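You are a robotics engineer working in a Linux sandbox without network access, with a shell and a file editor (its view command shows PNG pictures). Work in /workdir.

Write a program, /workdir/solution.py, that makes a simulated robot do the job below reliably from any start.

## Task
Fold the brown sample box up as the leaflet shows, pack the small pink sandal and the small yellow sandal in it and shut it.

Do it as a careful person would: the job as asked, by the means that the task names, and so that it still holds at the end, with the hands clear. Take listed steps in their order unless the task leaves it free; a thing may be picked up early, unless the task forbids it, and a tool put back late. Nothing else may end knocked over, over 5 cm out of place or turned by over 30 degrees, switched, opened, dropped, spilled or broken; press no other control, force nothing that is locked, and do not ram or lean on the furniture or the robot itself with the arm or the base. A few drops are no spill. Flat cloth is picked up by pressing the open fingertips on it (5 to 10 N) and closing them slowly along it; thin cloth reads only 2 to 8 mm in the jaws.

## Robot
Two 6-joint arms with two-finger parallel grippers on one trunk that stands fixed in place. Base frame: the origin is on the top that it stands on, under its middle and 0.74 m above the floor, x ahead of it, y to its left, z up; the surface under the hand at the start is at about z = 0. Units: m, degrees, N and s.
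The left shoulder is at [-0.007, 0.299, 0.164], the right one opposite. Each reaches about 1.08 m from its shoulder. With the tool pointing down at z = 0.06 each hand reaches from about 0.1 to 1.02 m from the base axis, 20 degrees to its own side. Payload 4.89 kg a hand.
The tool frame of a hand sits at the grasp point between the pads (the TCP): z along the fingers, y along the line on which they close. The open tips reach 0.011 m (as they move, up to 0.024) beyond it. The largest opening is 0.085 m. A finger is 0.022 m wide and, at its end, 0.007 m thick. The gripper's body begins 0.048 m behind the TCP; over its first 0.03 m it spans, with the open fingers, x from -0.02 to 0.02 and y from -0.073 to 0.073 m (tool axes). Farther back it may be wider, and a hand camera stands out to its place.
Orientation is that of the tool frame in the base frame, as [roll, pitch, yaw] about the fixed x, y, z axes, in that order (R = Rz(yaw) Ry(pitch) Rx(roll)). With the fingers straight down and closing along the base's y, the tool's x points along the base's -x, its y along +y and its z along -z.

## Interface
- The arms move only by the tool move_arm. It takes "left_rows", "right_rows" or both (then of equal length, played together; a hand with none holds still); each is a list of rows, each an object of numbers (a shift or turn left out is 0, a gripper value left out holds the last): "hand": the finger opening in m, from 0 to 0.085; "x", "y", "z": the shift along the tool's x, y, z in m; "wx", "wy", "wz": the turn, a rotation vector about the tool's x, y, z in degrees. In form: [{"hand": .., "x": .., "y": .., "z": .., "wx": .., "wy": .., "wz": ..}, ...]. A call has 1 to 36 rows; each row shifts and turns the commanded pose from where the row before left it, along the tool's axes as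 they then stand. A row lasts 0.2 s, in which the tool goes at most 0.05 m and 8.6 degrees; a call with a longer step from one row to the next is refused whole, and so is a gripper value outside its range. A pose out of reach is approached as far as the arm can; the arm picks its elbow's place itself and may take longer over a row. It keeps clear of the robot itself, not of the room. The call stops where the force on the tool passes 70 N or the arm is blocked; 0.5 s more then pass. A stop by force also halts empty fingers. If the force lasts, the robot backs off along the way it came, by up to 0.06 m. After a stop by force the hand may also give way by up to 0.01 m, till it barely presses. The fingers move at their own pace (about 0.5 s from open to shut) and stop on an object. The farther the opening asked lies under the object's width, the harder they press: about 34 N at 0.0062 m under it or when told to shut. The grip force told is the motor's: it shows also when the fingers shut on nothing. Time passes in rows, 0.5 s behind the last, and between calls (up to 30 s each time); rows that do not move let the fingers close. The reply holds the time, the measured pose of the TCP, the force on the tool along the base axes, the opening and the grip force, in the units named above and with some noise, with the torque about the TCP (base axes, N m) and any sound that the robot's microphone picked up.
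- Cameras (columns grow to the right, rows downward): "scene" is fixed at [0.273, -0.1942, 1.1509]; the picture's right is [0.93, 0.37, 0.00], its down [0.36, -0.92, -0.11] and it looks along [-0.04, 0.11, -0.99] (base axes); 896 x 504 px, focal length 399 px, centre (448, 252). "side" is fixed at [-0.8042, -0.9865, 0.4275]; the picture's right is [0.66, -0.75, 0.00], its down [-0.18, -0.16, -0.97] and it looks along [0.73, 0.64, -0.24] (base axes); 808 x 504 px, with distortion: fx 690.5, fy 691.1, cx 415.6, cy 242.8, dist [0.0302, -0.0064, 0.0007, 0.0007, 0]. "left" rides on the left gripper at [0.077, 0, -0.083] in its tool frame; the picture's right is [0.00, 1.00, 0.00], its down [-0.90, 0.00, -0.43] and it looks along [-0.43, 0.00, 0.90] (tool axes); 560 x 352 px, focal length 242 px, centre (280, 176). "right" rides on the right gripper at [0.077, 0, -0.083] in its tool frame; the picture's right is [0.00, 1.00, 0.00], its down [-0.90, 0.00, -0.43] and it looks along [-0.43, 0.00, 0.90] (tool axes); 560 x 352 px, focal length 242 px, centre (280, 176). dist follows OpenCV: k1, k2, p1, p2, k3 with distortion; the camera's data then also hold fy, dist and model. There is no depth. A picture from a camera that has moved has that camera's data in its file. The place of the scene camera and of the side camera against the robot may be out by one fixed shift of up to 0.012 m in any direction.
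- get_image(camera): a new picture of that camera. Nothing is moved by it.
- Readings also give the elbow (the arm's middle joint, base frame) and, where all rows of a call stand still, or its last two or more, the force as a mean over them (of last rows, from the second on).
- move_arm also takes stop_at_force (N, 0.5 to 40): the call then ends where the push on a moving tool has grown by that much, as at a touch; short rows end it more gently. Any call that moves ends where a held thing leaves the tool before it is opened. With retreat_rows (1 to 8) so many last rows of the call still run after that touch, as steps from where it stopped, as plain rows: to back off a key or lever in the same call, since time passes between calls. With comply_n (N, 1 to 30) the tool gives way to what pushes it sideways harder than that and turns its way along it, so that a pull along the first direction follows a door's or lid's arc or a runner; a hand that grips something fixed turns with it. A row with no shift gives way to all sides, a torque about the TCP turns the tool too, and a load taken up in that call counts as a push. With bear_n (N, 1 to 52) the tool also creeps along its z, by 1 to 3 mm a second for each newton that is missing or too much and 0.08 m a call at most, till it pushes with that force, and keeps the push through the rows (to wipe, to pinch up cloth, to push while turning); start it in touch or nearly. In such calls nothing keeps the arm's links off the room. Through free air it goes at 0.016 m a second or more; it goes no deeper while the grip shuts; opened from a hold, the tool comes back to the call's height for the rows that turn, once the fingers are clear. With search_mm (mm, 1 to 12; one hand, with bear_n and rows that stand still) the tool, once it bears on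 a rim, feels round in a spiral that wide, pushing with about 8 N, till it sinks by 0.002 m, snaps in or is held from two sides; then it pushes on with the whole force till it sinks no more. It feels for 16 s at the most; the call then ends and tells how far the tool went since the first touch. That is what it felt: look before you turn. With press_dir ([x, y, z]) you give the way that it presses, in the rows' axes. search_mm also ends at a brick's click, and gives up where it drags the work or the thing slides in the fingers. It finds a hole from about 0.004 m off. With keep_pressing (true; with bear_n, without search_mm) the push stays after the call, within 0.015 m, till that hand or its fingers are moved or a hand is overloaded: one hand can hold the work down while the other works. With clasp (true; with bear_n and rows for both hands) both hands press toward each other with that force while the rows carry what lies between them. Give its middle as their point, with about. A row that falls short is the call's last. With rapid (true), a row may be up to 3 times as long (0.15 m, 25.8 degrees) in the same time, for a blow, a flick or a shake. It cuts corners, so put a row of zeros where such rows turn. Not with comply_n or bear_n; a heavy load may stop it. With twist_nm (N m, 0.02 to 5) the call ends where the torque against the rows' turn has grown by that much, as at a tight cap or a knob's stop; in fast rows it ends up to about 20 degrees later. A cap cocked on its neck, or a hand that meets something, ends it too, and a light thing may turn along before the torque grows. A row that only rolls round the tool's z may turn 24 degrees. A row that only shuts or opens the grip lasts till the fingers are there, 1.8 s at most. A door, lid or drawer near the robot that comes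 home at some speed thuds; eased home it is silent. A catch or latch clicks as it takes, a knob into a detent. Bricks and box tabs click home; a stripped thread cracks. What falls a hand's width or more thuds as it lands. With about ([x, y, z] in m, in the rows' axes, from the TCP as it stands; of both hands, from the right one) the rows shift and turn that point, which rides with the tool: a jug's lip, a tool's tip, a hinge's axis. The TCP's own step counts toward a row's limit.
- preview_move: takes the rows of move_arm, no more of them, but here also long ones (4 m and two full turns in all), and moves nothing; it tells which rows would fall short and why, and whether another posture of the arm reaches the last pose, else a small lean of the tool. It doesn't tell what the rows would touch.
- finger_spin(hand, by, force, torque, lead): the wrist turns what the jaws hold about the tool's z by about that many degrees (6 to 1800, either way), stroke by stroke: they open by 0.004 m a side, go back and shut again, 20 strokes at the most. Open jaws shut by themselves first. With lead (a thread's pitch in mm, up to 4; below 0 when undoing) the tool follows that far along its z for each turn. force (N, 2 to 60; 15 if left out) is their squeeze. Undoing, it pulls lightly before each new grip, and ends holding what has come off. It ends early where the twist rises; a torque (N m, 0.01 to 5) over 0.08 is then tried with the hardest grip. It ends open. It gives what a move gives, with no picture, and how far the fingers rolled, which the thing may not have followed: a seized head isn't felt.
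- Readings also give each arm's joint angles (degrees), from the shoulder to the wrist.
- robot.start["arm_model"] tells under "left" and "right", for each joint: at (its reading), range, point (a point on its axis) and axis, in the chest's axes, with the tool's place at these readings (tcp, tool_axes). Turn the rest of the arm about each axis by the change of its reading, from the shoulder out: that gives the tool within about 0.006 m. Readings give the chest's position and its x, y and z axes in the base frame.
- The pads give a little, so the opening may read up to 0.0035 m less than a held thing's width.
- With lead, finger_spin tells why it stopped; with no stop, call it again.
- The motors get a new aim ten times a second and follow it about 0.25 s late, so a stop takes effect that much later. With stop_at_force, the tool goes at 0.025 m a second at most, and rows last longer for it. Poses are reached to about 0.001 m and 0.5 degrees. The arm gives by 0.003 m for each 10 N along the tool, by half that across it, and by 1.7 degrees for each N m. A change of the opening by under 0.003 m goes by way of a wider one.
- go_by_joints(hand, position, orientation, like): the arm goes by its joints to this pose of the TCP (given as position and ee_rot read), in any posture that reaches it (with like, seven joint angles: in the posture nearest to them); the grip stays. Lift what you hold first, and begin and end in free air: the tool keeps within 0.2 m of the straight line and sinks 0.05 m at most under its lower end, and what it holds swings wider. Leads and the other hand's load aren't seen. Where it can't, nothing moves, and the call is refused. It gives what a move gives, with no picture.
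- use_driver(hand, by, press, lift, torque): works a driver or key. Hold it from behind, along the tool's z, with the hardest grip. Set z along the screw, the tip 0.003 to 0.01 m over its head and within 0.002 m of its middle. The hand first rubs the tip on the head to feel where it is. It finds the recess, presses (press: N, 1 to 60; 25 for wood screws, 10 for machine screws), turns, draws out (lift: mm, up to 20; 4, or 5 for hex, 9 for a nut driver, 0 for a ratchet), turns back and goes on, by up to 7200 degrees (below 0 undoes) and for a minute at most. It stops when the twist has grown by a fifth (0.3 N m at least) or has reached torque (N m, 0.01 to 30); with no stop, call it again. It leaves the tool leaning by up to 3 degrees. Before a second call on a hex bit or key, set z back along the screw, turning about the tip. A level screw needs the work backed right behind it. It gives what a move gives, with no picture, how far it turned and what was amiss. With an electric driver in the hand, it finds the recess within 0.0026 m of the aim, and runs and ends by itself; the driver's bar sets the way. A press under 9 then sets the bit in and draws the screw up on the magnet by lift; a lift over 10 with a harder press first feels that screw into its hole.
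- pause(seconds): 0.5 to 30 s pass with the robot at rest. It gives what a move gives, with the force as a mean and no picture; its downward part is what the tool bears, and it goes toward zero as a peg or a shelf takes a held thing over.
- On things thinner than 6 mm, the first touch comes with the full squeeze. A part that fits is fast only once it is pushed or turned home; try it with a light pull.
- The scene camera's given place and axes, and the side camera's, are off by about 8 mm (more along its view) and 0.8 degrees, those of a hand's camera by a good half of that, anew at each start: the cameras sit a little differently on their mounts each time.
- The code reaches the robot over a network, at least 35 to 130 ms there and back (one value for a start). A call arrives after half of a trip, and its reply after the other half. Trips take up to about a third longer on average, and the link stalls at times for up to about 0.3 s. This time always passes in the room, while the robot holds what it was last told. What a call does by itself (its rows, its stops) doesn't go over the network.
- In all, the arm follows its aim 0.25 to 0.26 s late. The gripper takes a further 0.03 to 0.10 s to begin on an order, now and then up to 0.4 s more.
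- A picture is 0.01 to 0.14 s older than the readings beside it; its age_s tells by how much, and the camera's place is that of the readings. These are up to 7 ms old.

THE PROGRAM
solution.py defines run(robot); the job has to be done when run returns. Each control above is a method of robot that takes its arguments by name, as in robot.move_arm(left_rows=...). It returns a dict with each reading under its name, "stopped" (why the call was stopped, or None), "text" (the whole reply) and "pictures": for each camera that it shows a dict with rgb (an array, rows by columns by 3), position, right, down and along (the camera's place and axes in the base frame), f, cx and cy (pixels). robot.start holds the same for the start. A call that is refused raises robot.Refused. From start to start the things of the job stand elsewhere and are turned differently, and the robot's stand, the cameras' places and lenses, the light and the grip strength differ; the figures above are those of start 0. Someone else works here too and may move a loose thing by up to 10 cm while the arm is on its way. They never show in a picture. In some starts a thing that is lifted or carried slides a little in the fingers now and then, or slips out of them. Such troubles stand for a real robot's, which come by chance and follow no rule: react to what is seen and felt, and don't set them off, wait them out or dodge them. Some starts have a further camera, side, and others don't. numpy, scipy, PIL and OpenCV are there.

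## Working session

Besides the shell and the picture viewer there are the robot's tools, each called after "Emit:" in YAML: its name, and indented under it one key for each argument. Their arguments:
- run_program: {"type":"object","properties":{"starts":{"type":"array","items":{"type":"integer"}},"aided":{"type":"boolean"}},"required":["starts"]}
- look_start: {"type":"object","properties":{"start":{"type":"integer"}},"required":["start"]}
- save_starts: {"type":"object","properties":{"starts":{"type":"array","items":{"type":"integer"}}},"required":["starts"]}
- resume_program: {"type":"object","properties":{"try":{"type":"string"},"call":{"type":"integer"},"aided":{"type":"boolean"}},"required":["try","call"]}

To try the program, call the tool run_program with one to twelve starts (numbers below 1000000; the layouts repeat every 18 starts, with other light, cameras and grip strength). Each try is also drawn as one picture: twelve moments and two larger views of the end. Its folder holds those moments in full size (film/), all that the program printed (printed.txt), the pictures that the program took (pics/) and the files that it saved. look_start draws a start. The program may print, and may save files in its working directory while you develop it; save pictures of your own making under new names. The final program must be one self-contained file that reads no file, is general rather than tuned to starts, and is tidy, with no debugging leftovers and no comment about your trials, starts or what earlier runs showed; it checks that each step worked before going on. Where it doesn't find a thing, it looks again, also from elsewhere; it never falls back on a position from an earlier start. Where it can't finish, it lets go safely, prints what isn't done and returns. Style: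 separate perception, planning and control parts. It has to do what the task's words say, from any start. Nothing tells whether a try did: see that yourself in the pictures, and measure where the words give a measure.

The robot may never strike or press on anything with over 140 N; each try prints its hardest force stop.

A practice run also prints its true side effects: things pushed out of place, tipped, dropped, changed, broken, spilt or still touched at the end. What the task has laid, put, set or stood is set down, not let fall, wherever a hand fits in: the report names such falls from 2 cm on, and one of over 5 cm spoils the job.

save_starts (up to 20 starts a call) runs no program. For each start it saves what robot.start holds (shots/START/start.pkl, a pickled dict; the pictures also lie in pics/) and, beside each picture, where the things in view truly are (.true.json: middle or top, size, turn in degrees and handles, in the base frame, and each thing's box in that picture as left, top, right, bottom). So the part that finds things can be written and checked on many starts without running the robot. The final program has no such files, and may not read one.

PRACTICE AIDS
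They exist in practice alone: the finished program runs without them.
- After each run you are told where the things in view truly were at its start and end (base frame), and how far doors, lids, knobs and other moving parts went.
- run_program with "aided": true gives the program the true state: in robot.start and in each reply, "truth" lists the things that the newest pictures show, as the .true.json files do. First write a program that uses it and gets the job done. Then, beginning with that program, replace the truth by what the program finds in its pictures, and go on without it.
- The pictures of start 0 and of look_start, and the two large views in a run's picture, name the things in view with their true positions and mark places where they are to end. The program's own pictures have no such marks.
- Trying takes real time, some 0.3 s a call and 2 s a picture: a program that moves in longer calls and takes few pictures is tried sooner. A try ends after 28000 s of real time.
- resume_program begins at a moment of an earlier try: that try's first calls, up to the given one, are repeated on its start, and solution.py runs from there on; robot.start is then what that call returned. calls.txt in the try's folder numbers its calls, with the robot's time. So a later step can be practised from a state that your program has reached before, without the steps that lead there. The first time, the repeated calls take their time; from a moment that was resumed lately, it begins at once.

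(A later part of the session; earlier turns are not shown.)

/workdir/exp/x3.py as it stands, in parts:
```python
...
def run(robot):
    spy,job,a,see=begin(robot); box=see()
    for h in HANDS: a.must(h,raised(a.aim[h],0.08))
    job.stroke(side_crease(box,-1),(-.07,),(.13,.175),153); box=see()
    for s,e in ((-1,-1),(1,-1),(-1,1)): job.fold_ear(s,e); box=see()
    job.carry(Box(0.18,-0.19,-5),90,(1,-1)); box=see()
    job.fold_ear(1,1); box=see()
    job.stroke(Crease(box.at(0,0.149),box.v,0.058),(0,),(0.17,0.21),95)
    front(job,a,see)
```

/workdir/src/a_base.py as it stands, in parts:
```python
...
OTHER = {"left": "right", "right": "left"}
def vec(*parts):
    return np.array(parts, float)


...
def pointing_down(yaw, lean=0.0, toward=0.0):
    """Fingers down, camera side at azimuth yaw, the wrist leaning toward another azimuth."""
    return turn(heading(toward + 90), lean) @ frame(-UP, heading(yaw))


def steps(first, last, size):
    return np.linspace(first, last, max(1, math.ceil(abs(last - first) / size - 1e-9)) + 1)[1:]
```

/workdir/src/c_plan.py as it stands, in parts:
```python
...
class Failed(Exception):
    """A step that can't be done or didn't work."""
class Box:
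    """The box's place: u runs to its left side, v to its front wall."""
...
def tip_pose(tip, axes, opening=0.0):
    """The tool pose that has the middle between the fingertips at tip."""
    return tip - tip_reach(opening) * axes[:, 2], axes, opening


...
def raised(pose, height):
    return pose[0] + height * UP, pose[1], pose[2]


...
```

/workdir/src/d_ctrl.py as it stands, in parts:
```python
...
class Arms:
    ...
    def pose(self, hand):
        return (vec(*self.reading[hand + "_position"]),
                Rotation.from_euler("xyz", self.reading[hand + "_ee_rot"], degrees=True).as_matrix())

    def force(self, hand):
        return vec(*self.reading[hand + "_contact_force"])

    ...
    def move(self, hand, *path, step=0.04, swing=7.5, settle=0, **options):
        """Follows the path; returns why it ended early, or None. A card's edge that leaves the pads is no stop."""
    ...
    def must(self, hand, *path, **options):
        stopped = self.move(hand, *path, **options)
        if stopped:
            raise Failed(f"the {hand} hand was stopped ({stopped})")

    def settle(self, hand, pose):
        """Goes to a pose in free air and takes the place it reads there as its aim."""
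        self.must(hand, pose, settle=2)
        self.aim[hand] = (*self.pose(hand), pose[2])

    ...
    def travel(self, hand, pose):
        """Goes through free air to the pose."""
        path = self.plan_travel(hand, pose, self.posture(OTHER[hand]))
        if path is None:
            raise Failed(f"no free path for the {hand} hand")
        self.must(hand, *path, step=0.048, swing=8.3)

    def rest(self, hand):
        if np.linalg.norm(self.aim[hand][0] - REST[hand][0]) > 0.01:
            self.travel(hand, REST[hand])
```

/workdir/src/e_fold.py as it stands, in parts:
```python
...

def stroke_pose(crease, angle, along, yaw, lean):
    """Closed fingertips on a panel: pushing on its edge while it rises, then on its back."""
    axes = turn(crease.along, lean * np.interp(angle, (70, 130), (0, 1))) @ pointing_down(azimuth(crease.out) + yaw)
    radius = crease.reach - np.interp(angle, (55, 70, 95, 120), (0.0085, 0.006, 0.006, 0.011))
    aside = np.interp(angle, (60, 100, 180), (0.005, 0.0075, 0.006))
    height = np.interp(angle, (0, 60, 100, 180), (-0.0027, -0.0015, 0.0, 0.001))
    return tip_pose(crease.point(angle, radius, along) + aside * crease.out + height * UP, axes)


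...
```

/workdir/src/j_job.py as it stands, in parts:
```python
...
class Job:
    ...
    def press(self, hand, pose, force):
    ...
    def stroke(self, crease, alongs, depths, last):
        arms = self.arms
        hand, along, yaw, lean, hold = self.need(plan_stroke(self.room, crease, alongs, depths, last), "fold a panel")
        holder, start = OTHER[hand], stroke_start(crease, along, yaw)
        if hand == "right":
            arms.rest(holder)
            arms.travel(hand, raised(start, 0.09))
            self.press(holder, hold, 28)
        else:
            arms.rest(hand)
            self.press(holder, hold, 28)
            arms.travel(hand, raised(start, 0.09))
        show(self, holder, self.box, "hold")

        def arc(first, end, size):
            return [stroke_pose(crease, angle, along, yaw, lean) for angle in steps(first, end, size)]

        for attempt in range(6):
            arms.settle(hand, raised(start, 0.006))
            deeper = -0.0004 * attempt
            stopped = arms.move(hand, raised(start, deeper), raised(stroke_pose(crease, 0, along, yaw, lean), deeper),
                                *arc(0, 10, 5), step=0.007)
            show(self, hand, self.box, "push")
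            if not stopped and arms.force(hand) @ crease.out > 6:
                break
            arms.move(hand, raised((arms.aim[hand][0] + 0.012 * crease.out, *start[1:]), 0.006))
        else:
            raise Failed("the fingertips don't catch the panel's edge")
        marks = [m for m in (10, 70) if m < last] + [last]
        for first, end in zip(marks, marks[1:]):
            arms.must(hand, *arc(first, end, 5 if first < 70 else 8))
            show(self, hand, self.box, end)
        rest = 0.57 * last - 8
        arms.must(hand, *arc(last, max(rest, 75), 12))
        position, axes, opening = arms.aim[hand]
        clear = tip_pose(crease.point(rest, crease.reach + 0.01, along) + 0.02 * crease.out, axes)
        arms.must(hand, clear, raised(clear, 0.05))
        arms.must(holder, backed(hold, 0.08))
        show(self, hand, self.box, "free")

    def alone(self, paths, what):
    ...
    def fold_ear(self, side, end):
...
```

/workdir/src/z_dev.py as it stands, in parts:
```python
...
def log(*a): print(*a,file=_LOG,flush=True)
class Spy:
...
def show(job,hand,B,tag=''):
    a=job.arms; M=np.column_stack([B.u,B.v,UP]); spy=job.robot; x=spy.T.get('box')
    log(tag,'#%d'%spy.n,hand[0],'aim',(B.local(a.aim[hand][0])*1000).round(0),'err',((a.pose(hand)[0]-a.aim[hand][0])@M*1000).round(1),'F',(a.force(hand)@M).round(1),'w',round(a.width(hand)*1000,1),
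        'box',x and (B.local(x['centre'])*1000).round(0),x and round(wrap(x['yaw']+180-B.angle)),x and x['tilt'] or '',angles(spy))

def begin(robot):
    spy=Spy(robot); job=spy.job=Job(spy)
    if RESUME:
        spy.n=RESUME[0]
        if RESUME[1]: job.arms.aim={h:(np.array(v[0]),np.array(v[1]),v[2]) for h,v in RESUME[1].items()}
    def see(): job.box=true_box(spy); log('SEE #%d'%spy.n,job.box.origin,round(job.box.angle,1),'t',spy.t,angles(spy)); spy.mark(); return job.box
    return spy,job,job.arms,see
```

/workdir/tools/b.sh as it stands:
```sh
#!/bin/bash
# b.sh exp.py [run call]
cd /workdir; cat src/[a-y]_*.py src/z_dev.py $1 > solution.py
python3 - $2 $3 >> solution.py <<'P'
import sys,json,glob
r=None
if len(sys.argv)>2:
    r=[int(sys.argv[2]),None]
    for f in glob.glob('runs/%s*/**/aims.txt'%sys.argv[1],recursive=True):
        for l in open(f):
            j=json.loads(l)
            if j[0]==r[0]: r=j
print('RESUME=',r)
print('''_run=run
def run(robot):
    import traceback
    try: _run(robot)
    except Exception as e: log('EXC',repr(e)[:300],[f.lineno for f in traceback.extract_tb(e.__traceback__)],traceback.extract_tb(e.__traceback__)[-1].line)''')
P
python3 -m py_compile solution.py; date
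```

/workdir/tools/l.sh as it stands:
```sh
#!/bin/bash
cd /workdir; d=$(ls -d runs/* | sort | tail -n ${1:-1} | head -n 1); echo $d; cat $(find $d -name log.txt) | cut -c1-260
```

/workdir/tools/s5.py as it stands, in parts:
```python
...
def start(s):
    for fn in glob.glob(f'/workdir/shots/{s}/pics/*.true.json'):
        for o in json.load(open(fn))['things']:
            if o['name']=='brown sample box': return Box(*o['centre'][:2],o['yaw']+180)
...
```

```bash
cd /workdir; tools/l.sh | grep -v '^None' | cut -c1-200
```

```text
runs/028_start4
SEE #31 [ 0.225 -0.135  0.   ] 11.8 t 0 lbe=-6 lfe=-6 ls=77 rfe=1
hold #39 l aim [35. 69. 19.] err [ 0.3 -0.9  8.6] F [-3.9  8.1 26.4] w 0.0 box [0. 0. 2.] 0  lbe=-6 lfe=-6 ls=77 rfe=1
push #41 r aim [-156.   70.   32.] err [-3.1 -0.5 -1.7] F [-14.2  -1.2  -0.8] w 0.0 box [ 4. -2.  2.] 0  lbe=-6 lfe=-6 ls=77 rfe=1 rs=6
70 #42 r aim [-125.   70.   74.] err [ 1.1  0.3 -0.1] F [ 0.2  0.6 -0.5] w 0.0 box [ 4. -2.  2.] 0  lbe=-6 lfe=-6 ls=77 rfe=1
153 #43 r aim [-76.  70.  46.] err [0.8 0.8 0.2] F [ 0.2 -0.  -0.4] w 0.0 box [ 4. -2.  2.] 0  lbe=-6 lfe=-6 ls=77 rfe=1
free #46 r aim [-136.   70.  143.] err [ 0.1  0.4 -0.4] F [ 0.9 -0.2 -0.1] w 0.0 box [ 4. -2.  2.] 0  lbe=-6 lfe=-6 ls=77 rfe=1
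SEE #46 [ 0.229 -0.136  0.   ] 11.8 t 101.4 lbe=-6 lfe=-6 ls=77 rfe=1
above #49 l aim [-107.  -74.   24.] err [-0.3  0.1  0.3] F [ 0.6 -0.6 -0.2] w 77.5 box [0. 0. 2.] 0  lbe=-6 ls=77 rfe=1
planted #50 l aim [-107.  -74.   15.] err [-0.2  0.4  3.3] F [0.4 1.9 7.5] w 78.3 box [0. 0. 2.] 0  lbe=-6 ls=77 rfe=1
sweep #51 l aim [-72. -55.  23.] err [ 0.2 -1.   2.6] F [-1.2 -2.2  4.6] w 31.9 box [0. 7. 2.] 2  lbe=-6 lfe=-6 ls=77 rfe=1
free #53 l aim [-80. -76. 113.] err [-0.9  0.4 -0.5] F [-0.6  0.3 -0.2] w 65.6 box [1. 8. 2.] 1  lbe=-6 lfe=-6 ls=77 rfe=1
SEE #53 [ 0.228 -0.128  0.   ] 13.2 t 123.1 lbe=-6 lfe=-6 ls=77 rfe=1
above #56 r aim [107. -74.  24.] err [ 0.8 -0.7  0.1] F [ 0.3 -0.2  0.5] w 76.9 box [0. 0. 2.] 0  lbe=-6 lfe=-6 ls=77
planted #57 r aim [107. -74.  15.] err [ 0.8 -0.4  3. ] F [-2.6 -0.   8.8] w 78.3 box [0. 0. 2.] 0  lbe=-4 lfe=-6 ls=77
  NOTE #58 ['stopped in row 3 (right hand): the held thing left the tool; the commanded pose is now the measured one'] [([0.3452, -0.1765, 0.0222], [0.7, -1.1, 1.6], [-0.04, -0.01, 0.06])]
sweep #59 r aim [ 72. -55.  23.] err [-0.3 -1.   2.8] F [-0.3 -4.4  8.6] w 30.8 box [-1.  8.  2.] -3  lbe=113 lfe=-6 ls=73
  NOTE #61 ['stopped in row 3 (right hand): the held thing left the tool; the commanded pose is now the measured one'] [([0.3226, -0.1838, 0.0504], [0.0, -0.1, -0.1], [0.01, 0.04, -0.05])]
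free #62 r aim [ 80. -76. 113.] err [-1.1 -0.5  0. ] F [0.2 1.  0.1] w 64.8 box [ 6. 15.  2.] 0  lbe=54 lfe=-6 ls=72
SEE #62 [ 0.23  -0.112  0.   ] 12.4 t 145.4 lbe=54 lfe=-6 ls=72
EXC Failed('no room to fold an ear') [781, 772, 674, 654, 598] raise Failed(f"no room to {what}")
```

```bash
cd /workdir; python3 - <<'P'
s=open('src/e_fold.py').read()
s=s.replace("def stroke_pose(crease, angle, along, yaw, lean):","def stroke_pose(crease, angle, along, yaw, lean, extra=0.0):")
s=s.replace("aside = np.interp(angle, (60, 100, 180), (0.005, 0.0075, 0.006))","aside = np.interp(angle, (20, 60, 100, 180), (0.005 - extra, 0.005 - extra / 2, 0.0075 - extra / 2, 0.004 - extra / 2))")
s=s.replace("(0, 60, 100, 180), (-0.0027, -0.0015, 0.0, 0.001)","(0, 15, 60, 100, 180), (-0.0027, -0.0045, -0.0005, 0.0, 0.001)")
open('src/e_fold.py','w').write(s)
s=open('src/j_job.py').read()
s=s.replace("self.press(holder, hold, 28)","self.press(holder, hold, 38)")
a=s.index("        def arc(first"); b=s.index("        rest = 0.57")
s=s[:a]+'''        def arc(first, end, size):
            return [stroke_pose(crease, angle, along, yaw, lean, extra) for angle in steps(first, end, size)]

        def push():
            return arms.force(hand) @ crease.out

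        for attempt in range(5):
            arms.settle(hand, raised(start, 0.006))
            extra, deeper = 0.001, -0.0003 * attempt
            stopped = arms.move(hand, raised(start, deeper), raised(arc(0, 0, 1)[0], deeper), step=0.007)
            show(self, hand, self.box, "push")
            while not stopped and push() < 19 and arms.force(hand)[2] < 8 and extra < 0.008:
                extra = min(0.008, extra + (22 - push()) / 2000)
                stopped = arms.move(hand, raised(arc(0, 0, 1)[0], deeper))
                show(self, hand, self.box, "more")
            if not stopped and push() > 12:
                stopped = arms.move(hand, *arc(0, 35, 4))
                show(self, hand, self.box, "35")
                if not stopped and push() > 5:
                    break
            arms.move(hand, (vec(*start[0][:2], max(arms.aim[hand][0][2], start[0][2] + 0.006)), *start[1:]))
        else:
            raise Failed("the fingertips don't catch the panel's edge")
        arms.must(hand, *arc(35, last, 7))
        show(self, hand, self.box, last)
'''+s[b:]
open('src/j_job.py','w').write(s)
s=open('exp/x3.py').read()
s=s.replace("    for s,e in ((-1,-1),(1,-1),(-1,1)): job.fold_ear(s,e); box=see()\n","    assert spy.T['right side']['now']>60\n    job.fold_ear(-1,-1); box=see()\n").replace("Box(0.18,-0.19,-5)","Box(0.175,-0.195,-8)").replace("    job.fold_ear(1,1); box=see()\n","    for s,e in ((1,-1),(1,1),(-1,1)): job.fold_ear(s,e); box=see()\n").replace(",153)",",150)")
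open('exp/x3.py','w').write(s)
P
tools/b.sh exp/x3.py 021 31
```

```text
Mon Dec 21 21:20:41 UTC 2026
```

Emit:
resume_program:
  try: "021_start4"
  call: 31
  aided: true

```text
start 4: the program ran to its end; ended at 105 s after 23 calls; force stops 5, the hardest at 70 N; side effects: sample box is still touched; picture: runs/029_start4/film.png
truly, at the start (base frame, m): brown sample box middle [0.184, -0.26, 0.002], turned 173.0 degrees; small pink sandal middle [0.038, 0.195, 0.015], turned 5.0 degrees; brown sample box inside top [0.184, -0.262, 0.003], turned 173.0 degrees; small yellow sandal middle [0.106, 0.099, 0.015], turned -174.0 degrees; grey t-shirt middle [0.43, -0.019, 0.047]; folded teal t-shirt middle [0.467, -0.724, 0.029], turned -89.0 degrees; folded teal t-shirt middle [0.484, -0.719, 0.009], turned -91.0 degrees; brown sample box left front ear middle [0.327, -0.165, 0.002], turned to -0.0 degrees (shut 90.0, open 0.0); box leaflet middle [0.626, -0.286, 0.133], turned -88.0 degrees; jewel stud middle [0.438, 0.234, 0.022], turned 0.0 degrees; brown sample box left lid wing middle [0.274, -0.503, 0.002], turned to 0.0 degrees (shut 90.0, open 0.0); brown sample box inner wall middle [0.206, -0.082, 0.002], turned to -0.0 degrees (shut 90.0, open 0.0); brown sample box wall top middle [0.202, -0.113, 0.002], turned to -0.0 degrees (shut 90.0, open 0.0); brown sample box left side middle [0.314, -0.276, 0.002], turned to 0.0 degrees (shut 90.0, open 0.0); bent shank middle [0.257, 0.212, 0.035], turned 0.0 degrees; brown sample box left back ear middle [0.3, -0.388, 0.002], turned to 0.0 degrees (shut 90.0, open 0.0)
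truly, at the end (base frame, m): brown sample box middle [0.225, -0.135, 0.002], turned -168.0 degrees; small pink sandal middle [0.038, 0.195, 0.015], turned 5.0 degrees; brown sample box inside top [0.226, -0.137, 0.003], turned -168.0 degrees; small yellow sandal middle [0.106, 0.099, 0.015], turned -174.0 degrees; brown sample box front wall middle [0.201, -0.022, 0.002], turned to 0.0 degrees (shut 90.0, open 0.0); brown sample box right front ear middle [0.074, -0.052, 0.002], turned to 0.8 degrees (shut 90.0, open 0.0); brown sample box left front ear middle [0.311, -0.002, 0.029], turned to -5.8 degrees (shut 90.0, open 0.0); brown sample box right side middle [0.098, -0.163, 0.002], turned to -0.0 degrees (shut 90.0, open 0.0); brown sample box wall top middle [0.195, 0.01, 0.002], turned to -0.0 degrees (shut 90.0, open 0.0); brown sample box left side middle [0.331, -0.113, 0.03], turned to 76.9 degrees (shut 90.0, open 0.0); brown sample box inner wall middle [0.188, 0.041, 0.002], turned to -0.0 degrees (shut 90.0, open 0.0); brown sample box back wall middle [0.249, -0.249, 0.002], turned to -0.0 degrees (shut 90.0, open 0.0); brown sample box right back ear middle [0.121, -0.273, 0.002], turned to 0.1 degrees (shut 90.0, open 0.0); grey t-shirt middle [0.43, -0.019, 0.047]; brown sample box left back ear middle [0.357, -0.222, 0.029], turned to -5.9 degrees (shut 90.0, open 0.0); brown sample box lid middle [0.272, -0.357, 0.002], turned to 0.0 degrees (shut 90.0, open 0.0)
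truly, parts that move: brown sample box left front ear turns from 90 (shut) to 0 (open) degrees: -0 at the start, -5.8 to -0 on the way, -5.8 at the end; brown sample box left lid wing turns from 90 (shut) to 0 (open) degrees: 0 at the start, 0 to 0 on the way, 0 at the end; brown sample box inner wall turns from 90 (shut) to 0 (open) degrees: -0 at the start, -0 to -0 on the way, -0 at the end; brown sample box wall top turns from 90 (shut) to 0 (open) degrees: -0 at the start, -0 to -0 on the way, -0 at the end; brown sample box left side turns from 90 (shut) to 0 (open) degrees: 0 at the start, 0 to 77 on the way, 76.9 at the end; brown sample box left back ear turns from 90 (shut) to 0 (open) degrees: 0 at the start, -5.9 to 0 on the way, -5.9 at the end; brown sample box right front ear turns from 90 (shut) to 0 (open) degrees: 0.8 at the start, 0.8 to 0.8 on the way, 0.8 at the end; brown sample box front wall turns from 90 (shut) to 0 (open) degrees: 0 at the start, 0 to 0 on the way, 0 at the end
```

```bash
cd /workdir; tools/l.sh | grep -v '^None' | cut -c1-180
```

```text
runs/029_start4
SEE #31 [ 0.225 -0.135  0.   ] 11.8 t 0 lbe=-6 lfe=-6 ls=77 rfe=1
hold #39 l aim [35. 69. 15.] err [ 0.4 -1.1 12.4] F [-5.6 11.1 37.9] w 0.0 box [0. 0. 2.] 0  lbe=-6 lfe=-6 ls=77 rfe=1
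  NOTE #41 ['stopped in row 4 (right hand): the force on the tool passed its limit at 70 N (the readings are from after the stop); the commanded pose is now the measured one'] [([0
push #41 r aim [-167.   70.   24.] err [0. 0. 0.] F [0.4 1.1 1.4] w 0.0 box [0. 0. 2.] 0  lbe=-6 lfe=-6 ls=77 rfe=1
  NOTE #44 ['stopped in row 4 (right hand): the force on the tool passed its limit at 70 N (the readings are from after the stop); the commanded pose is now the measured one'] [([0
push #44 r aim [-168.   70.   24.] err [0. 0. 0.] F [-0.2 -0.5 -0.6] w 0.0 box [0. 0. 2.] 0  lbe=-6 lfe=-6 ls=77 rfe=1
  NOTE #47 ['stopped in row 4 (right hand): the force on the tool passed its limit at 70 N (the readings are from after the stop); the commanded pose is now the measured one'] [([0
push #47 r aim [-165.   70.   24.] err [0. 0. 0.] F [-0.1  0.5  0.7] w 0.0 box [0. 0. 2.] 0  lbe=-6 lfe=-6 ls=77 rfe=1
  NOTE #50 ['stopped in row 4 (right hand): the force on the tool passed its limit at 70 N (the readings are from after the stop); the commanded pose is now the measured one'] [([0
push #50 r aim [-168.   71.   24.] err [0. 0. 0.] F [-0.5 -0.9  3.1] w 0.0 box [0. 0. 2.] 0  lbe=-6 lfe=-6 ls=77 rfe=1
  NOTE #53 ['stopped in row 5 (right hand): the force on the tool passed its limit at 70 N (the readings are from after the stop); the commanded pose is now the measured one'] [([0
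push #53 r aim [-171.   70.   24.] err [0. 0. 0.] F [-0.2 -1.   2.8] w 0.0 box [0. 0. 2.] 0  lbe=-6 lfe=-6 ls=77 rfe=1
EXC Failed("the fingertips don't catch the panel's edge") [789, 778, 649] raise Failed("the fingertips don't catch the panel's edge")
```

```bash
cd /workdir; cat > exp/x5.py <<'P'
QUIET=True
def run(robot):
    spy,job,a,see=begin(robot); box=see()
    def trial(h,x,y,yaw,n=5,depth=0.0012):
        R=pointing_down(yaw); q=tip_pose(vec(x,y,0.005),R); a.rest(OTHER[h]); a.travel(h,raised(q,0.08)); out=[]
        for i in range(n):
            a.settle(h,q); lo=raised(q,-0.005-depth)
            r=a.move(h,lo,(lo[0]+0.015*R[:,1],R,0.0),step=0.007)
            out.append('STOP' if r else '%.1f/%.0f'%(a.pose(h)[0][2]*1000,a.force(h)[2]))
            a.move(h,raised(a.aim[h],0.005))
        a.must(h,raised(q,0.08)); log(h,x,y,yaw,depth,out,time.time()%10000)
    if box.origin[1]<-0.21:
        trial('right',0.03,-0.12,-78); trial('right',0.03,-0.12,-78,depth=0.0003); trial('right',0.03,-0.12,-90); trial('right',0.42,-0.33,-78)
    else:
        trial('left',0.03,-0.12,100); trial('left',0.03,-0.12,-78); trial('left',0.42,-0.33,100); trial('right',-0.03,-0.14,-78)
P
tools/b.sh exp/x5.py
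```

```text
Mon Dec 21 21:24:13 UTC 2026
```

Emit:
run_program:
  starts: [5,13]
  aided: true

```text
start 5: the program ran to its end; ended at 82 s after 69 calls; force stops 1, the hardest at 70 N; side effects: none; picture: runs/030_start5/film.png
truly, at the start (base frame, m): brown sample box middle [0.233, -0.234, 0.002], turned 167.0 degrees; small pink sandal middle [0.068, 0.202, 0.015], turned -75.0 degrees; brown sample box inside top [0.232, -0.236, 0.003], turned 167.0 degrees; small yellow sandal middle [0.203, 0.069, 0.015], turned -21.0 degrees; brown sample box left lid wing middle [0.299, -0.485, 0.002], turned to 0.0 degrees (shut 90.0, open 0.0); grey t-shirt middle [0.429, -0.019, 0.047]; brown sample box left back ear middle [0.335, -0.373, 0.002], turned to 0.4 degrees (shut 90.0, open 0.0); folded teal t-shirt middle [0.467, -0.724, 0.029], turned -89.0 degrees; box leaflet middle [0.607, -0.296, 0.133], turned -91.0 degrees; folded teal t-shirt middle [0.484, -0.719, 0.009], turned -91.0 degrees; brown sample box lid middle [0.183, -0.455, 0.002], turned to -0.0 degrees (shut 90.0, open 0.0); brown sample box inner wall middle [0.272, -0.059, 0.004], turned to 0.7 degrees (shut 90.0, open 0.0); brown sample box left front ear middle [0.385, -0.153, 0.002], turned to -0.0 degrees (shut 90.0, open 0.0); brown sample box left side middle [0.36, -0.263, 0.002], turned to 0.0 degrees (shut 90.0, open 0.0); brown sample box wall top middle [0.265, -0.09, 0.003], turned to 0.8 degrees (shut 90.0, open 0.0); brown sample box back wall middle [0.207, -0.347, 0.002], turned to 0.0 degrees (shut 90.0, open 0.0)
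truly, at the end (base frame, m): brown sample box middle [0.233, -0.234, 0.002], turned 167.0 degrees; small pink sandal middle [0.068, 0.202, 0.015], turned -75.0 degrees; brown sample box inside top [0.232, -0.236, 0.003], turned 167.0 degrees; small yellow sandal middle [0.203, 0.069, 0.015], turned -21.0 degrees; brown sample box left side middle [0.36, -0.263, 0.002], turned to 0.0 degrees (shut 90.0, open 0.0); brown sample box left back ear middle [0.335, -0.373, 0.002], turned to 0.4 degrees (shut 90.0, open 0.0); box leaflet middle [0.607, -0.296, 0.133], turned -91.0 degrees; brown sample box left front ear middle [0.385, -0.153, 0.002], turned to -0.0 degrees (shut 90.0, open 0.0); brown sample box left lid wing middle [0.299, -0.485, 0.002], turned to 0.0 degrees (shut 90.0, open 0.0); brown sample box back wall middle [0.207, -0.347, 0.002], turned to 0.0 degrees (shut 90.0, open 0.0); right footbed middle [0.311, 0.294, 0.033], turned 0.0 degrees; bent shank middle [0.257, 0.212, 0.035], turned 0.0 degrees; brown sample box front wall middle [0.258, -0.121, 0.002], turned to 0.9 degrees (shut 90.0, open 0.0); brown sample box lid middle [0.183, -0.455, 0.002], turned to -0.0 degrees (shut 90.0, open 0.0); right slotted sole middle [0.311, 0.405, 0.033], turned 0.0 degrees; brown sample box wall top middle [0.265, -0.09, 0.003], turned to 0.8 degrees (shut 90.0, open 0.0)
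truly, parts that move: brown sample box left lid wing turns from 90 (shut) to 0 (open) degrees: 0 at the start, 0 to 0 on the way, 0 at the end; brown sample box left back ear turns from 90 (shut) to 0 (open) degrees: 0.4 at the start, 0.4 to 0.4 on the way, 0.4 at the end; brown sample box lid turns from 90 (shut) to 0 (open) degrees: -0 at the start, -0 to -0 on the way, -0 at the end; brown sample box inner wall turns from 90 (shut) to 0 (open) degrees: 0.7 at the start, 0.7 to 0.7 on the way, 0.7 at the end; brown sample box left front ear turns from 90 (shut) to 0 (open) degrees: -0 at the start, -0 to -0 on the way, -0 at the end; brown sample box left side turns from 90 (shut) to 0 (open) degrees: 0 at the start, 0 to 0 on the way, 0 at the end; brown sample box wall top turns from 90 (shut) to 0 (open) degrees: 0.8 at the start, 0.8 to 0.8 on the way, 0.8 at the end; brown sample box back wall turns from 90 (shut) to 0 (open) degrees: 0 at the start, 0 to 0 on the way, 0 at the end

start 13: the program ran to its end; ended at 11 s after 3 calls; force stops 0; side effects: none; picture: runs/030_start13/film.png
truly, at the start (base frame, m): brown sample box middle [0.231, -0.195, 0.002], turned -179.0 degrees; small pink sandal middle [0.104, 0.17, 0.015], turned -73.0 degrees; brown sample box inside top [0.231, -0.197, 0.004], turned -179.0 degrees; small yellow sandal middle [0.133, 0.05, 0.015], turned 0.0 degrees; box leaflet middle [0.627, -0.297, 0.133], turned -85.0 degrees; grey t-shirt middle [0.43, -0.019, 0.048]; brown sample box left lid wing middle [0.354, -0.424, 0.002], turned to -0.0 degrees (shut 90.0, open 0.0); brown sample box left back ear middle [0.363, -0.306, 0.002], turned to 0.2 degrees (shut 90.0, open 0.0); brown sample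 box left front ear middle [0.36, -0.081, 0.003], turned to 0.4 degrees (shut 90.0, open 0.0); jewel stud middle [0.438, 0.234, 0.022], turned 0.0 degrees; brown sample box left side middle [0.362, -0.194, 0.002], turned to 0.0 degrees (shut 90.0, open 0.0); low glitter strap middle [0.524, 0.302, 0.025], turned 0.0 degrees; brown sample box lid middle [0.234, -0.422, 0.002], turned to 0.1 degrees (shut 90.0, open 0.0); tall silver strap middle [0.47, 0.302, 0.034], turned 0.0 degrees; folded teal t-shirt middle [0.467, -0.724, 0.029], turned -89.0 degrees; brown sample box lid flap middle [0.235, -0.528, 0.002], turned to -0.0 degrees (shut 90.0, open 0.0)
truly, at the end (base frame, m): brown sample box middle [0.231, -0.195, 0.002], turned -179.0 degrees; small pink sandal middle [0.104, 0.17, 0.015], turned -73.0 degrees; brown sample box inside top [0.231, -0.197, 0.004], turned -179.0 degrees; small yellow sandal middle [0.133, 0.05, 0.015], turned 0.0 degrees; brown sample box right front ear middle [0.099, -0.084, 0.003], turned to -0.0 degrees (shut 90.0, open 0.0); brown sample box right side middle [0.1, -0.197, 0.002], turned to -0.0 degrees (shut 90.0, open 0.0); brown sample box front wall middle [0.23, -0.08, 0.003], turned to 0.3 degrees (shut 90.0, open 0.0); brown sample box right back ear middle [0.102, -0.31, 0.002], turned to 0.2 degrees (shut 90.0, open 0.0); brown sample box wall top middle [0.229, -0.047, 0.003], turned to 0.1 degrees (shut 90.0, open 0.0); brown sample box inner wall middle [0.229, -0.015, 0.003], turned to 0.0 degrees (shut 90.0, open 0.0); brown sample box back wall middle [0.232, -0.311, 0.002], turned to 0.2 degrees (shut 90.0, open 0.0); brown sample box right lid wing middle [0.114, -0.427, 0.002], turned to 0.0 degrees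 (shut 90.0, open 0.0); brown sample box left front ear middle [0.36, -0.081, 0.003], turned to 0.4 degrees (shut 90.0, open 0.0); brown sample box left side middle [0.362, -0.194, 0.002], turned to 0.0 degrees (shut 90.0, open 0.0); brown sample box lid middle [0.234, -0.422, 0.002], turned to 0.1 degrees (shut 90.0, open 0.0); brown sample box left back ear middle [0.363, -0.306, 0.002], turned to 0.2 degrees (shut 90.0, open 0.0)
truly, parts that move: brown sample box left lid wing turns from 90 (shut) to 0 (open) degrees: -0 at the start, -0 to -0 on the way, -0 at the end; brown sample box left back ear turns from 90 (shut) to 0 (open) degrees: 0.2 at the start, 0.2 to 0.2 on the way, 0.2 at the end; brown sample box left front ear turns from 90 (shut) to 0 (open) degrees: 0.4 at the start, 0.4 to 0.4 on the way, 0.4 at the end; brown sample box left side turns from 90 (shut) to 0 (open) degrees: 0 at the start, 0 to 0 on the way, 0 at the end; brown sample box lid turns from 90 (shut) to 0 (open) degrees: 0.1 at the start, 0.1 to 0.1 on the way, 0.1 at the end; brown sample box lid flap turns from 90 (shut) to 0 (open) degrees: -0 at the start, -0 to -0 on the way, -0 at the end; brown sample box right front ear turns from 90 (shut) to 0 (open) degrees: -0 at the start, -0 to -0 on the way, -0 at the end; brown sample box right side turns from 90 (shut) to 0 (open) degrees: -0 at the start, -0 to -0 on the way, -0 at the end
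```

```bash
cd /workdir; cat runs/030*/log.txt runs/031*/log.txt | cut -c1-180
```

```text
SEE #0 [ 0.231 -0.195  0.   ] 0.8 t 0 
EXC Failed('the left hand was stopped (fell short)') [765, 760, 752, 413, 409] raise Failed(f"the {hand} hand was stopped ({stopped})")
SEE #0 [ 0.233 -0.234  0.   ] -12.7 t 0 wt=1
right 0.03 -0.12 -78 0.0012 ['23.6/4', '23.9/1', '24.1/5', 'STOP', '24.1/3'] 8431.49250459671
right 0.03 -0.12 -78 0.0003 ['23.9/4', '24.0/4', '24.2/-1', '23.7/-0', '23.9/3'] 8469.540852546692
right 0.03 -0.12 -90 0.0012 ['25.1/0', '24.0/3', '23.9/4', '24.0/-1', '23.9/1'] 8506.222778081894
right 0.42 -0.33 -78 0.0012 ['23.8/3', '23.8/3', '23.8/6', '24.4/0', '24.0/-0'] 8551.0231590271cat: 'runs/031*/log.txt': No such file or directory
```

```bash
cd /workdir; ls; wc -l src/*.py exp/*.py; cat src/a_base.py src/b_kin.py src/c_plan.py
```

```text
__pycache__
exp
old
pics
runs
shots
solution.py
src
start0
tools
v
   71 src/a_base.py
  119 src/b_kin.py
  137 src/c_plan.py
  129 src/d_ctrl.py
  126 src/e_fold.py
  109 src/j_job.py
   54 src/z_dev.py
   29 exp/fw.py
    5 exp/x1.py
   33 exp/x2.py
   39 exp/x3.py
   10 exp/x4.py
   15 exp/x5.py
  876 total
import math
import re

import cv2
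import numpy as np
from scipy import ndimage, optimize
from scipy.spatial.transform import Rotation

# ----------------------------------------------------------------------------------------------
# Geometry
# ----------------------------------------------------------------------------------------------

UP = np.array([0.0, 0.0, 1.0])
HANDS = ("left", "right")
OTHER = {"left": "right", "right": "left"}


def vec(*parts):
    return np.array(parts, float)


def unit(v):
    v = np.asarray(v, float)
    return v / math.sqrt(v @ v)


def cross(a, b):
    return vec(a[1] * b[2] - a[2] * b[1], a[2] * b[0] - a[0] * b[2], a[0] * b[1] - a[1] * b[0])


def sind(angle):
    return math.sin(math.radians(angle))


def cosd(angle):
    return math.cos(math.radians(angle))


def wrap(angle):
    return (angle + 180.0) % 360.0 - 180.0


def heading(angle):
    return vec(cosd(angle), sind(angle), 0.0)


def azimuth(v):
    return math.degrees(math.atan2(v[1], v[0]))


def turn(axis, angle):
    x, y, z = unit(axis)
    k = np.array([[0, -z, y], [z, 0, -x], [-y, x, 0]])
    return np.eye(3) + sind(angle) * k + (1 - cosd(angle)) * (k @ k)


def frame(z, x):
    """Tool axes with the fingers along z and the camera side as near to x as can be."""
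    z = unit(z)
    x = unit(x - z * (x @ z))
    return np.column_stack([x, cross(z, x), z])


def pointing_down(yaw, lean=0.0, toward=0.0):
    """Fingers down, camera side at azimuth yaw, the wrist leaning toward another azimuth."""
    return turn(heading(toward + 90), lean) @ frame(-UP, heading(yaw))


def steps(first, last, size):
    return np.linspace(first, last, max(1, math.ceil(abs(last - first) / size - 1e-9)) + 1)[1:]


# ----------------------------------------------------------------------------------------------
# Planning: arm kinematics and clearances
# ----------------------------------------------------------------------------------------------

MIRROR = {"right": vec(1, 1, 1), "left": vec(1, -1, 1)}
SHOULDER = vec(0.06, -0.42, 0.164)
JOINT_RANGE = np.array([[-170, 170], [-95, 112], [2, 164], [-66, 273], [-170, 170], [-175, 175]], float)
UPPER_ARM, FOREARM, WRIST_OFFSET, WRIST_LINK, TOOL_LENGTH = 0.425, 0.392, 0.134, 0.1, 0.242
ARM_RADII = vec(0.082, 0.06, 0.05, 0.055, 0.038, 0.04, 0.04, 0.04)
HAND_RADII = vec(0.042, 0.024, *[0.006, 0.006, 0.014, 0.011, 0.018] * 2)
RADII = np.concatenate([ARM_RADII, HAND_RADII])
POLE = (np.array([[0, 0, 0], [0.03, 0, 0.085], [-0.01, 0, 0.09]]),
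        np.array([[0, 0, 0.04], [-0.1, 0, 0.085], [-0.16, 0, 1.0]]), vec(0.05, 0.035, 0.02))


def tip_reach(opening):
    """How far the fingertips stand out beyond the grasp point."""
    return math.sqrt(0.0575 ** 2 - (opening / 2 - 0.0057) ** 2) - 0.033


def inverse_kinematics(hand, position, axes):
    m = MIRROR[hand]
    z, x = axes[:, 2] * m, axes[:, 0] * m
    wrist = position * m - TOOL_LENGTH * z - SHOULDER
    radius = math.hypot(wrist[0], wrist[1])
    if radius < WRIST_OFFSET + 0.001:
        return None
    pan = math.atan2(wrist[1], wrist[0]) - math.asin(WRIST_OFFSET / radius)
    ahead, aside = vec(math.cos(pan), math.sin(pan), 0), vec(-math.sin(pan), math.cos(pan), 0)
    link = cross(z, aside)
    if link @ link < 0.04:
        return None
    link = unit(link)
    root = wrist - WRIST_LINK * link
    r, h = root @ ahead, root[2]
    c = (r * r + h * h - UPPER_ARM ** 2 - FOREARM ** 2) / (2 * UPPER_ARM * FOREARM)
    if abs(c) > 1:
        return None
    elbow = math.acos(c)
    lift = math.atan2(r, h) - math.atan2(FOREARM * math.sin(elbow), UPPER_ARM + FOREARM * c)
    q = np.degrees([pan, lift, elbow, lift + elbow - math.atan2(-link[2], link @ ahead),
                    math.acos(z @ aside), math.atan2(cross(-link, x) @ z, -link @ x)])
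    q[3] = (q[3] + 66) % 360 - 66
    return q


def forward_kinematics(hand, q):
    """The tool's place and axes, and the two ends of each arm link."""
    m = MIRROR[hand]
    ahead, aside = heading(q[0]), heading(q[0] + 90)
    upper = sind(q[1]) * ahead + cosd(q[1]) * UP
    fore = sind(q[1] + q[2]) * ahead + cosd(q[1] + q[2]) * UP
    link = cosd(q[1] + q[2] - q[3]) * ahead - sind(q[1] + q[2] - q[3]) * UP
    z = cosd(q[4]) * aside + sind(q[4]) * cross(aside, link)
    x = -cosd(q[5]) * link - sind(q[5]) * cross(z, link)
    hub = SHOULDER + 0.138 * aside
    elbow = SHOULDER + 0.007 * aside + UPPER_ARM * upper
    first = elbow + FOREARM * fore
    second = first + (WRIST_OFFSET - 0.007) * aside
    wrist = second + WRIST_LINK * link
    links = np.array([(SHOULDER - 0.16 * UP, SHOULDER - 0.01 * UP), (hub - 0.1 * aside, hub + 0.02 * aside),
                      (hub, hub + 0.4 * upper), (elbow + 0.02 * aside, elbow + 0.14 * aside),
                      (elbow + 0.01 * fore, first), (first - 0.02 * aside, first + 0.12 * aside),
                      (second - 0.01 * link, second + 0.11 * link), (wrist - 0.02 * z, wrist + 0.06 * z)])
    return (wrist + TOOL_LENGTH * z) * m, np.column_stack([x * m, cross(z * m, x * m), z * m]), links * m


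def hand_links(opening):
    t, half = tip_reach(opening), opening / 2
    links = [((0, 0, -0.15), (0, 0, -0.10)), ((0.08, -0.008, -0.09), (0.08, 0.008, -0.09))]
    for s in (1, -1):
        links += [((x, s * (half + 0.004), t - 0.005), (x, s * (half + 0.008), t - 0.04)) for x in (-0.006, 0.006)]
        links += [((0, s * (half + 0.012), t - 0.045), (0, s * (half + 0.02), t - 0.052)),
                  ((0, s * (half + 0.022), t - 0.052), (0, s * (0.052 + opening * 0.12), -0.065 - opening / 4)),
                  ((0, s * (half + 0.008), t - 0.05), (0, s * 0.013, -0.077))]
    return np.array(links)


def capsule_gap(first, second):
    """The least distance between two sets of capsules, each as (starts, ends, radii)."""
    a, b = first[0][:, None], second[0][None]
    u, v, w = first[1][:, None] - a, second[1][None] - b, a - b
    uu, uv, vv = (u * u).sum(-1) + 1e-12, (u * v).sum(-1), (v * v).sum(-1) + 1e-12
    uw, vw = (u * w).sum(-1), (v * w).sum(-1)
    s = np.clip((uv * vw - vv * uw) / np.maximum(uu * vv - uv * uv, 1e-14), 0, 1)
    t = np.clip((uv * s + vw) / vv, 0, 1)
    s = np.clip((uv * t - uw) / uu, 0, 1)
    apart = np.sqrt(((w + s[..., None] * u - t[..., None] * v) ** 2).sum(-1))
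    return float((apart - first[2][:, None] - second[2][None]).min())


class Posture:
    """One arm at given joint angles, as capsules."""

    def __init__(self, hand, q, opening):
        self.hand, self.q, self.opening = hand, q, opening
        self.position, self.axes, links = forward_kinematics(hand, q)
        self.links = np.concatenate([links, self.position + hand_links(opening) @ self.axes.T])

    @classmethod
    def at(cls, hand, position, axes, opening):
        q = inverse_kinematics(hand, position, axes)
        return None if q is None else cls(hand, q, opening)

    def part(self, first=0, last=None):
        return self.links[first:last, 0], self.links[first:last, 1], RADII[first:last]

    def own_margin(self):
        """What is to spare toward the joint limits, the arm itself, the pole and the table."""
        joints = np.minimum(self.q - JOINT_RANGE[:, 0], JOINT_RANGE[:, 1] - self.q).min()
        table = (self.links[4:10, :, 2].min(1) - RADII[4:10]).min()
        return min((joints - 3) * 0.003, table - 0.01, capsule_gap(self.part(1), POLE),
                   capsule_gap(self.part(5), self.part(0, 1)) - 0.025, capsule_gap(self.part(5), self.part(1, 3)) - 0.045,
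                   capsule_gap(self.part(8), self.part(4, 5)) - 0.045)

    def margin_to(self, other):
        return capsule_gap(self.part(), other.part()) - 0.025


# ----------------------------------------------------------------------------------------------
# Planning: the room, the box and free paths
# ----------------------------------------------------------------------------------------------

CARD = 0.003
HALF_U, HALF_V, WALL = 0.1015, 0.0865, 0.058
EAR_V = 0.083
INNER_V, INNER = 0.151, 0.056
LID_V, FLAP_V, FLAP = -0.145, -0.308, 0.048
WING_U, WING = 0.096, 0.046


class Failed(Exception):
    """A step that can't be done or didn't work."""


class Box:
    """The box's place: u runs to its left side, v to its front wall."""

    def __init__(self, x, y, angle):
        self.origin, self.angle = vec(x, y, 0.0), wrap(angle)
        self.u, self.v = heading(angle), heading(angle + 90)

    def at(self, u, v, z=0.0):
        return self.origin + u * self.u + v * self.v + z * UP

    def local(self, point):
        return (np.asarray(point) - self.origin) @ np.column_stack([self.u, self.v, UP])


class Room:
    """What stands round the work place, as capsules and the leaflet's slope."""

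    def __init__(self):
        self.heaps = (np.array([[0.43, -0.02, 0.01], [0.13, -0.72, -0.04], [0.34, -0.62, -0.03]]),
                      np.array([[0.43, 0.03, 0.01], [0.13, -0.72, -0.04], [0.6, -0.62, -0.03]]),
                      vec(0.115, 0.15, 0.11))
        self.leaflet_x = 0.49

    def margin(self, posture):
        if posture is None:
            return -1.0
        ends = posture.links[4:]
        x, y, z = ends[..., 0], ends[..., 1], ends[..., 2]
        leaflet = np.max([(self.leaflet_x + 0.7 * z - x) / 1.22, z - 0.27, -0.55 - y, y + 0.05], axis=0)
        return min(posture.own_margin(), float((leaflet - RADII[4:, None]).min()),
                   capsule_gap(posture.part(4), self.heaps))


def free_path(start, goal, margin):
    """Joint angles from start to goal along which margin(q) doesn't get worse than at the ends."""
    least = min(0.0, margin(start), margin(goal)) - 0.002

    def reach(a, b):
        count = max(1, math.ceil(np.abs(b - a).max() / 2.5))
        for i in range(1, count + 1):
            if margin(a + (b - a) * i / count) < least:
                return (i - 1) / count
        return 1.0

    if reach(start, goal) == 1.0:
        return [start, goal]
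    rng = np.random.default_rng(1)
    low = np.maximum(np.minimum(start, goal) - vec(35, 35, 45, 45, 30, 40), JOINT_RANGE[:, 0])
    high = np.minimum(np.maximum(start, goal) + vec(35, 35, 45, 45, 30, 40), JOINT_RANGE[:, 1])
    low[4], high[4] = max(low[4], 20), min(high[4], 160)
    weight = vec(1, 1, 1, 0.5, 0.5, 0.2)
    trees = [([start], [-1]), ([goal], [-1])]

    def grow(tree, target):
        near = int(np.argmin(np.abs((np.array(tree[0]) - target) * weight).sum(1)))
        share = reach(tree[0][near], target)
        if share > 0:
            tree[0].append(tree[0][near] + (target - tree[0][near]) * (share if share == 1.0 else 0.8 * share))
            tree[1].append(near)
        return share

    def branch(tree):
        nodes, i = [], len(tree[0]) - 1
        while i >= 0:
            nodes.append(tree[0][i])
            i = tree[1][i]
        return nodes

    for count in range(1500):
        first, second = trees[count % 2], trees[1 - count % 2]
        if grow(first, rng.uniform(low, high)) > 0 and grow(second, first[0][-1]) == 1.0:
            path = branch(trees[0])[::-1] + branch(trees[1])[1:]
            for _ in range(40):
                if len(path) < 3:
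                    break
                i = int(rng.integers(len(path) - 2))
                j = int(rng.integers(i + 1, len(path) - 1))
                a = path[i] + (path[i + 1] - path[i]) * rng.uniform() ** 2
                b = path[j + 1] + (path[j] - path[j + 1]) * rng.uniform() ** 2
                if reach(path[i], path[j + 1]) == 1.0:
                    path = path[:i + 1] + path[j + 1:]
                elif reach(a, b) == 1.0:
                    path = path[:i + 1] + [a, b] + path[j + 1:]
            return path
    return None


def path_margin(room, hand, path, others=(), floor=-1.0):
    """The least margin along a list of tool poses; a jump of the wrist counts as a failure."""
    least, before = 1.0, None
    for position, axes, opening in path:
        posture = Posture.at(hand, position, axes, opening)
        if posture is None or (before is not None and np.abs(posture.q - before).max() > 120):
            return -1.0
        before = posture.q
        least = min(least, room.margin(posture), *(posture.margin_to(other) for other in others))
        if least <= floor:
            break
    return least


def tip_pose(tip, axes, opening=0.0):
    """The tool pose that has the middle between the fingertips at tip."""
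    return tip - tip_reach(opening) * axes[:, 2], axes, opening


def backed(pose, distance):
    return pose[0] - distance * pose[1][:, 2], pose[1], pose[2]


def raised(pose, height):
    return pose[0] + height * UP, pose[1], pose[2]


def holding_axes(most=35):
    for lean in range(0, most + 1, 17):
        for toward in range(0, 360, 45) if lean else (0,):
            for yaw in range(0, 360, 45):
                yield lean, pointing_down(yaw, lean, toward)
```

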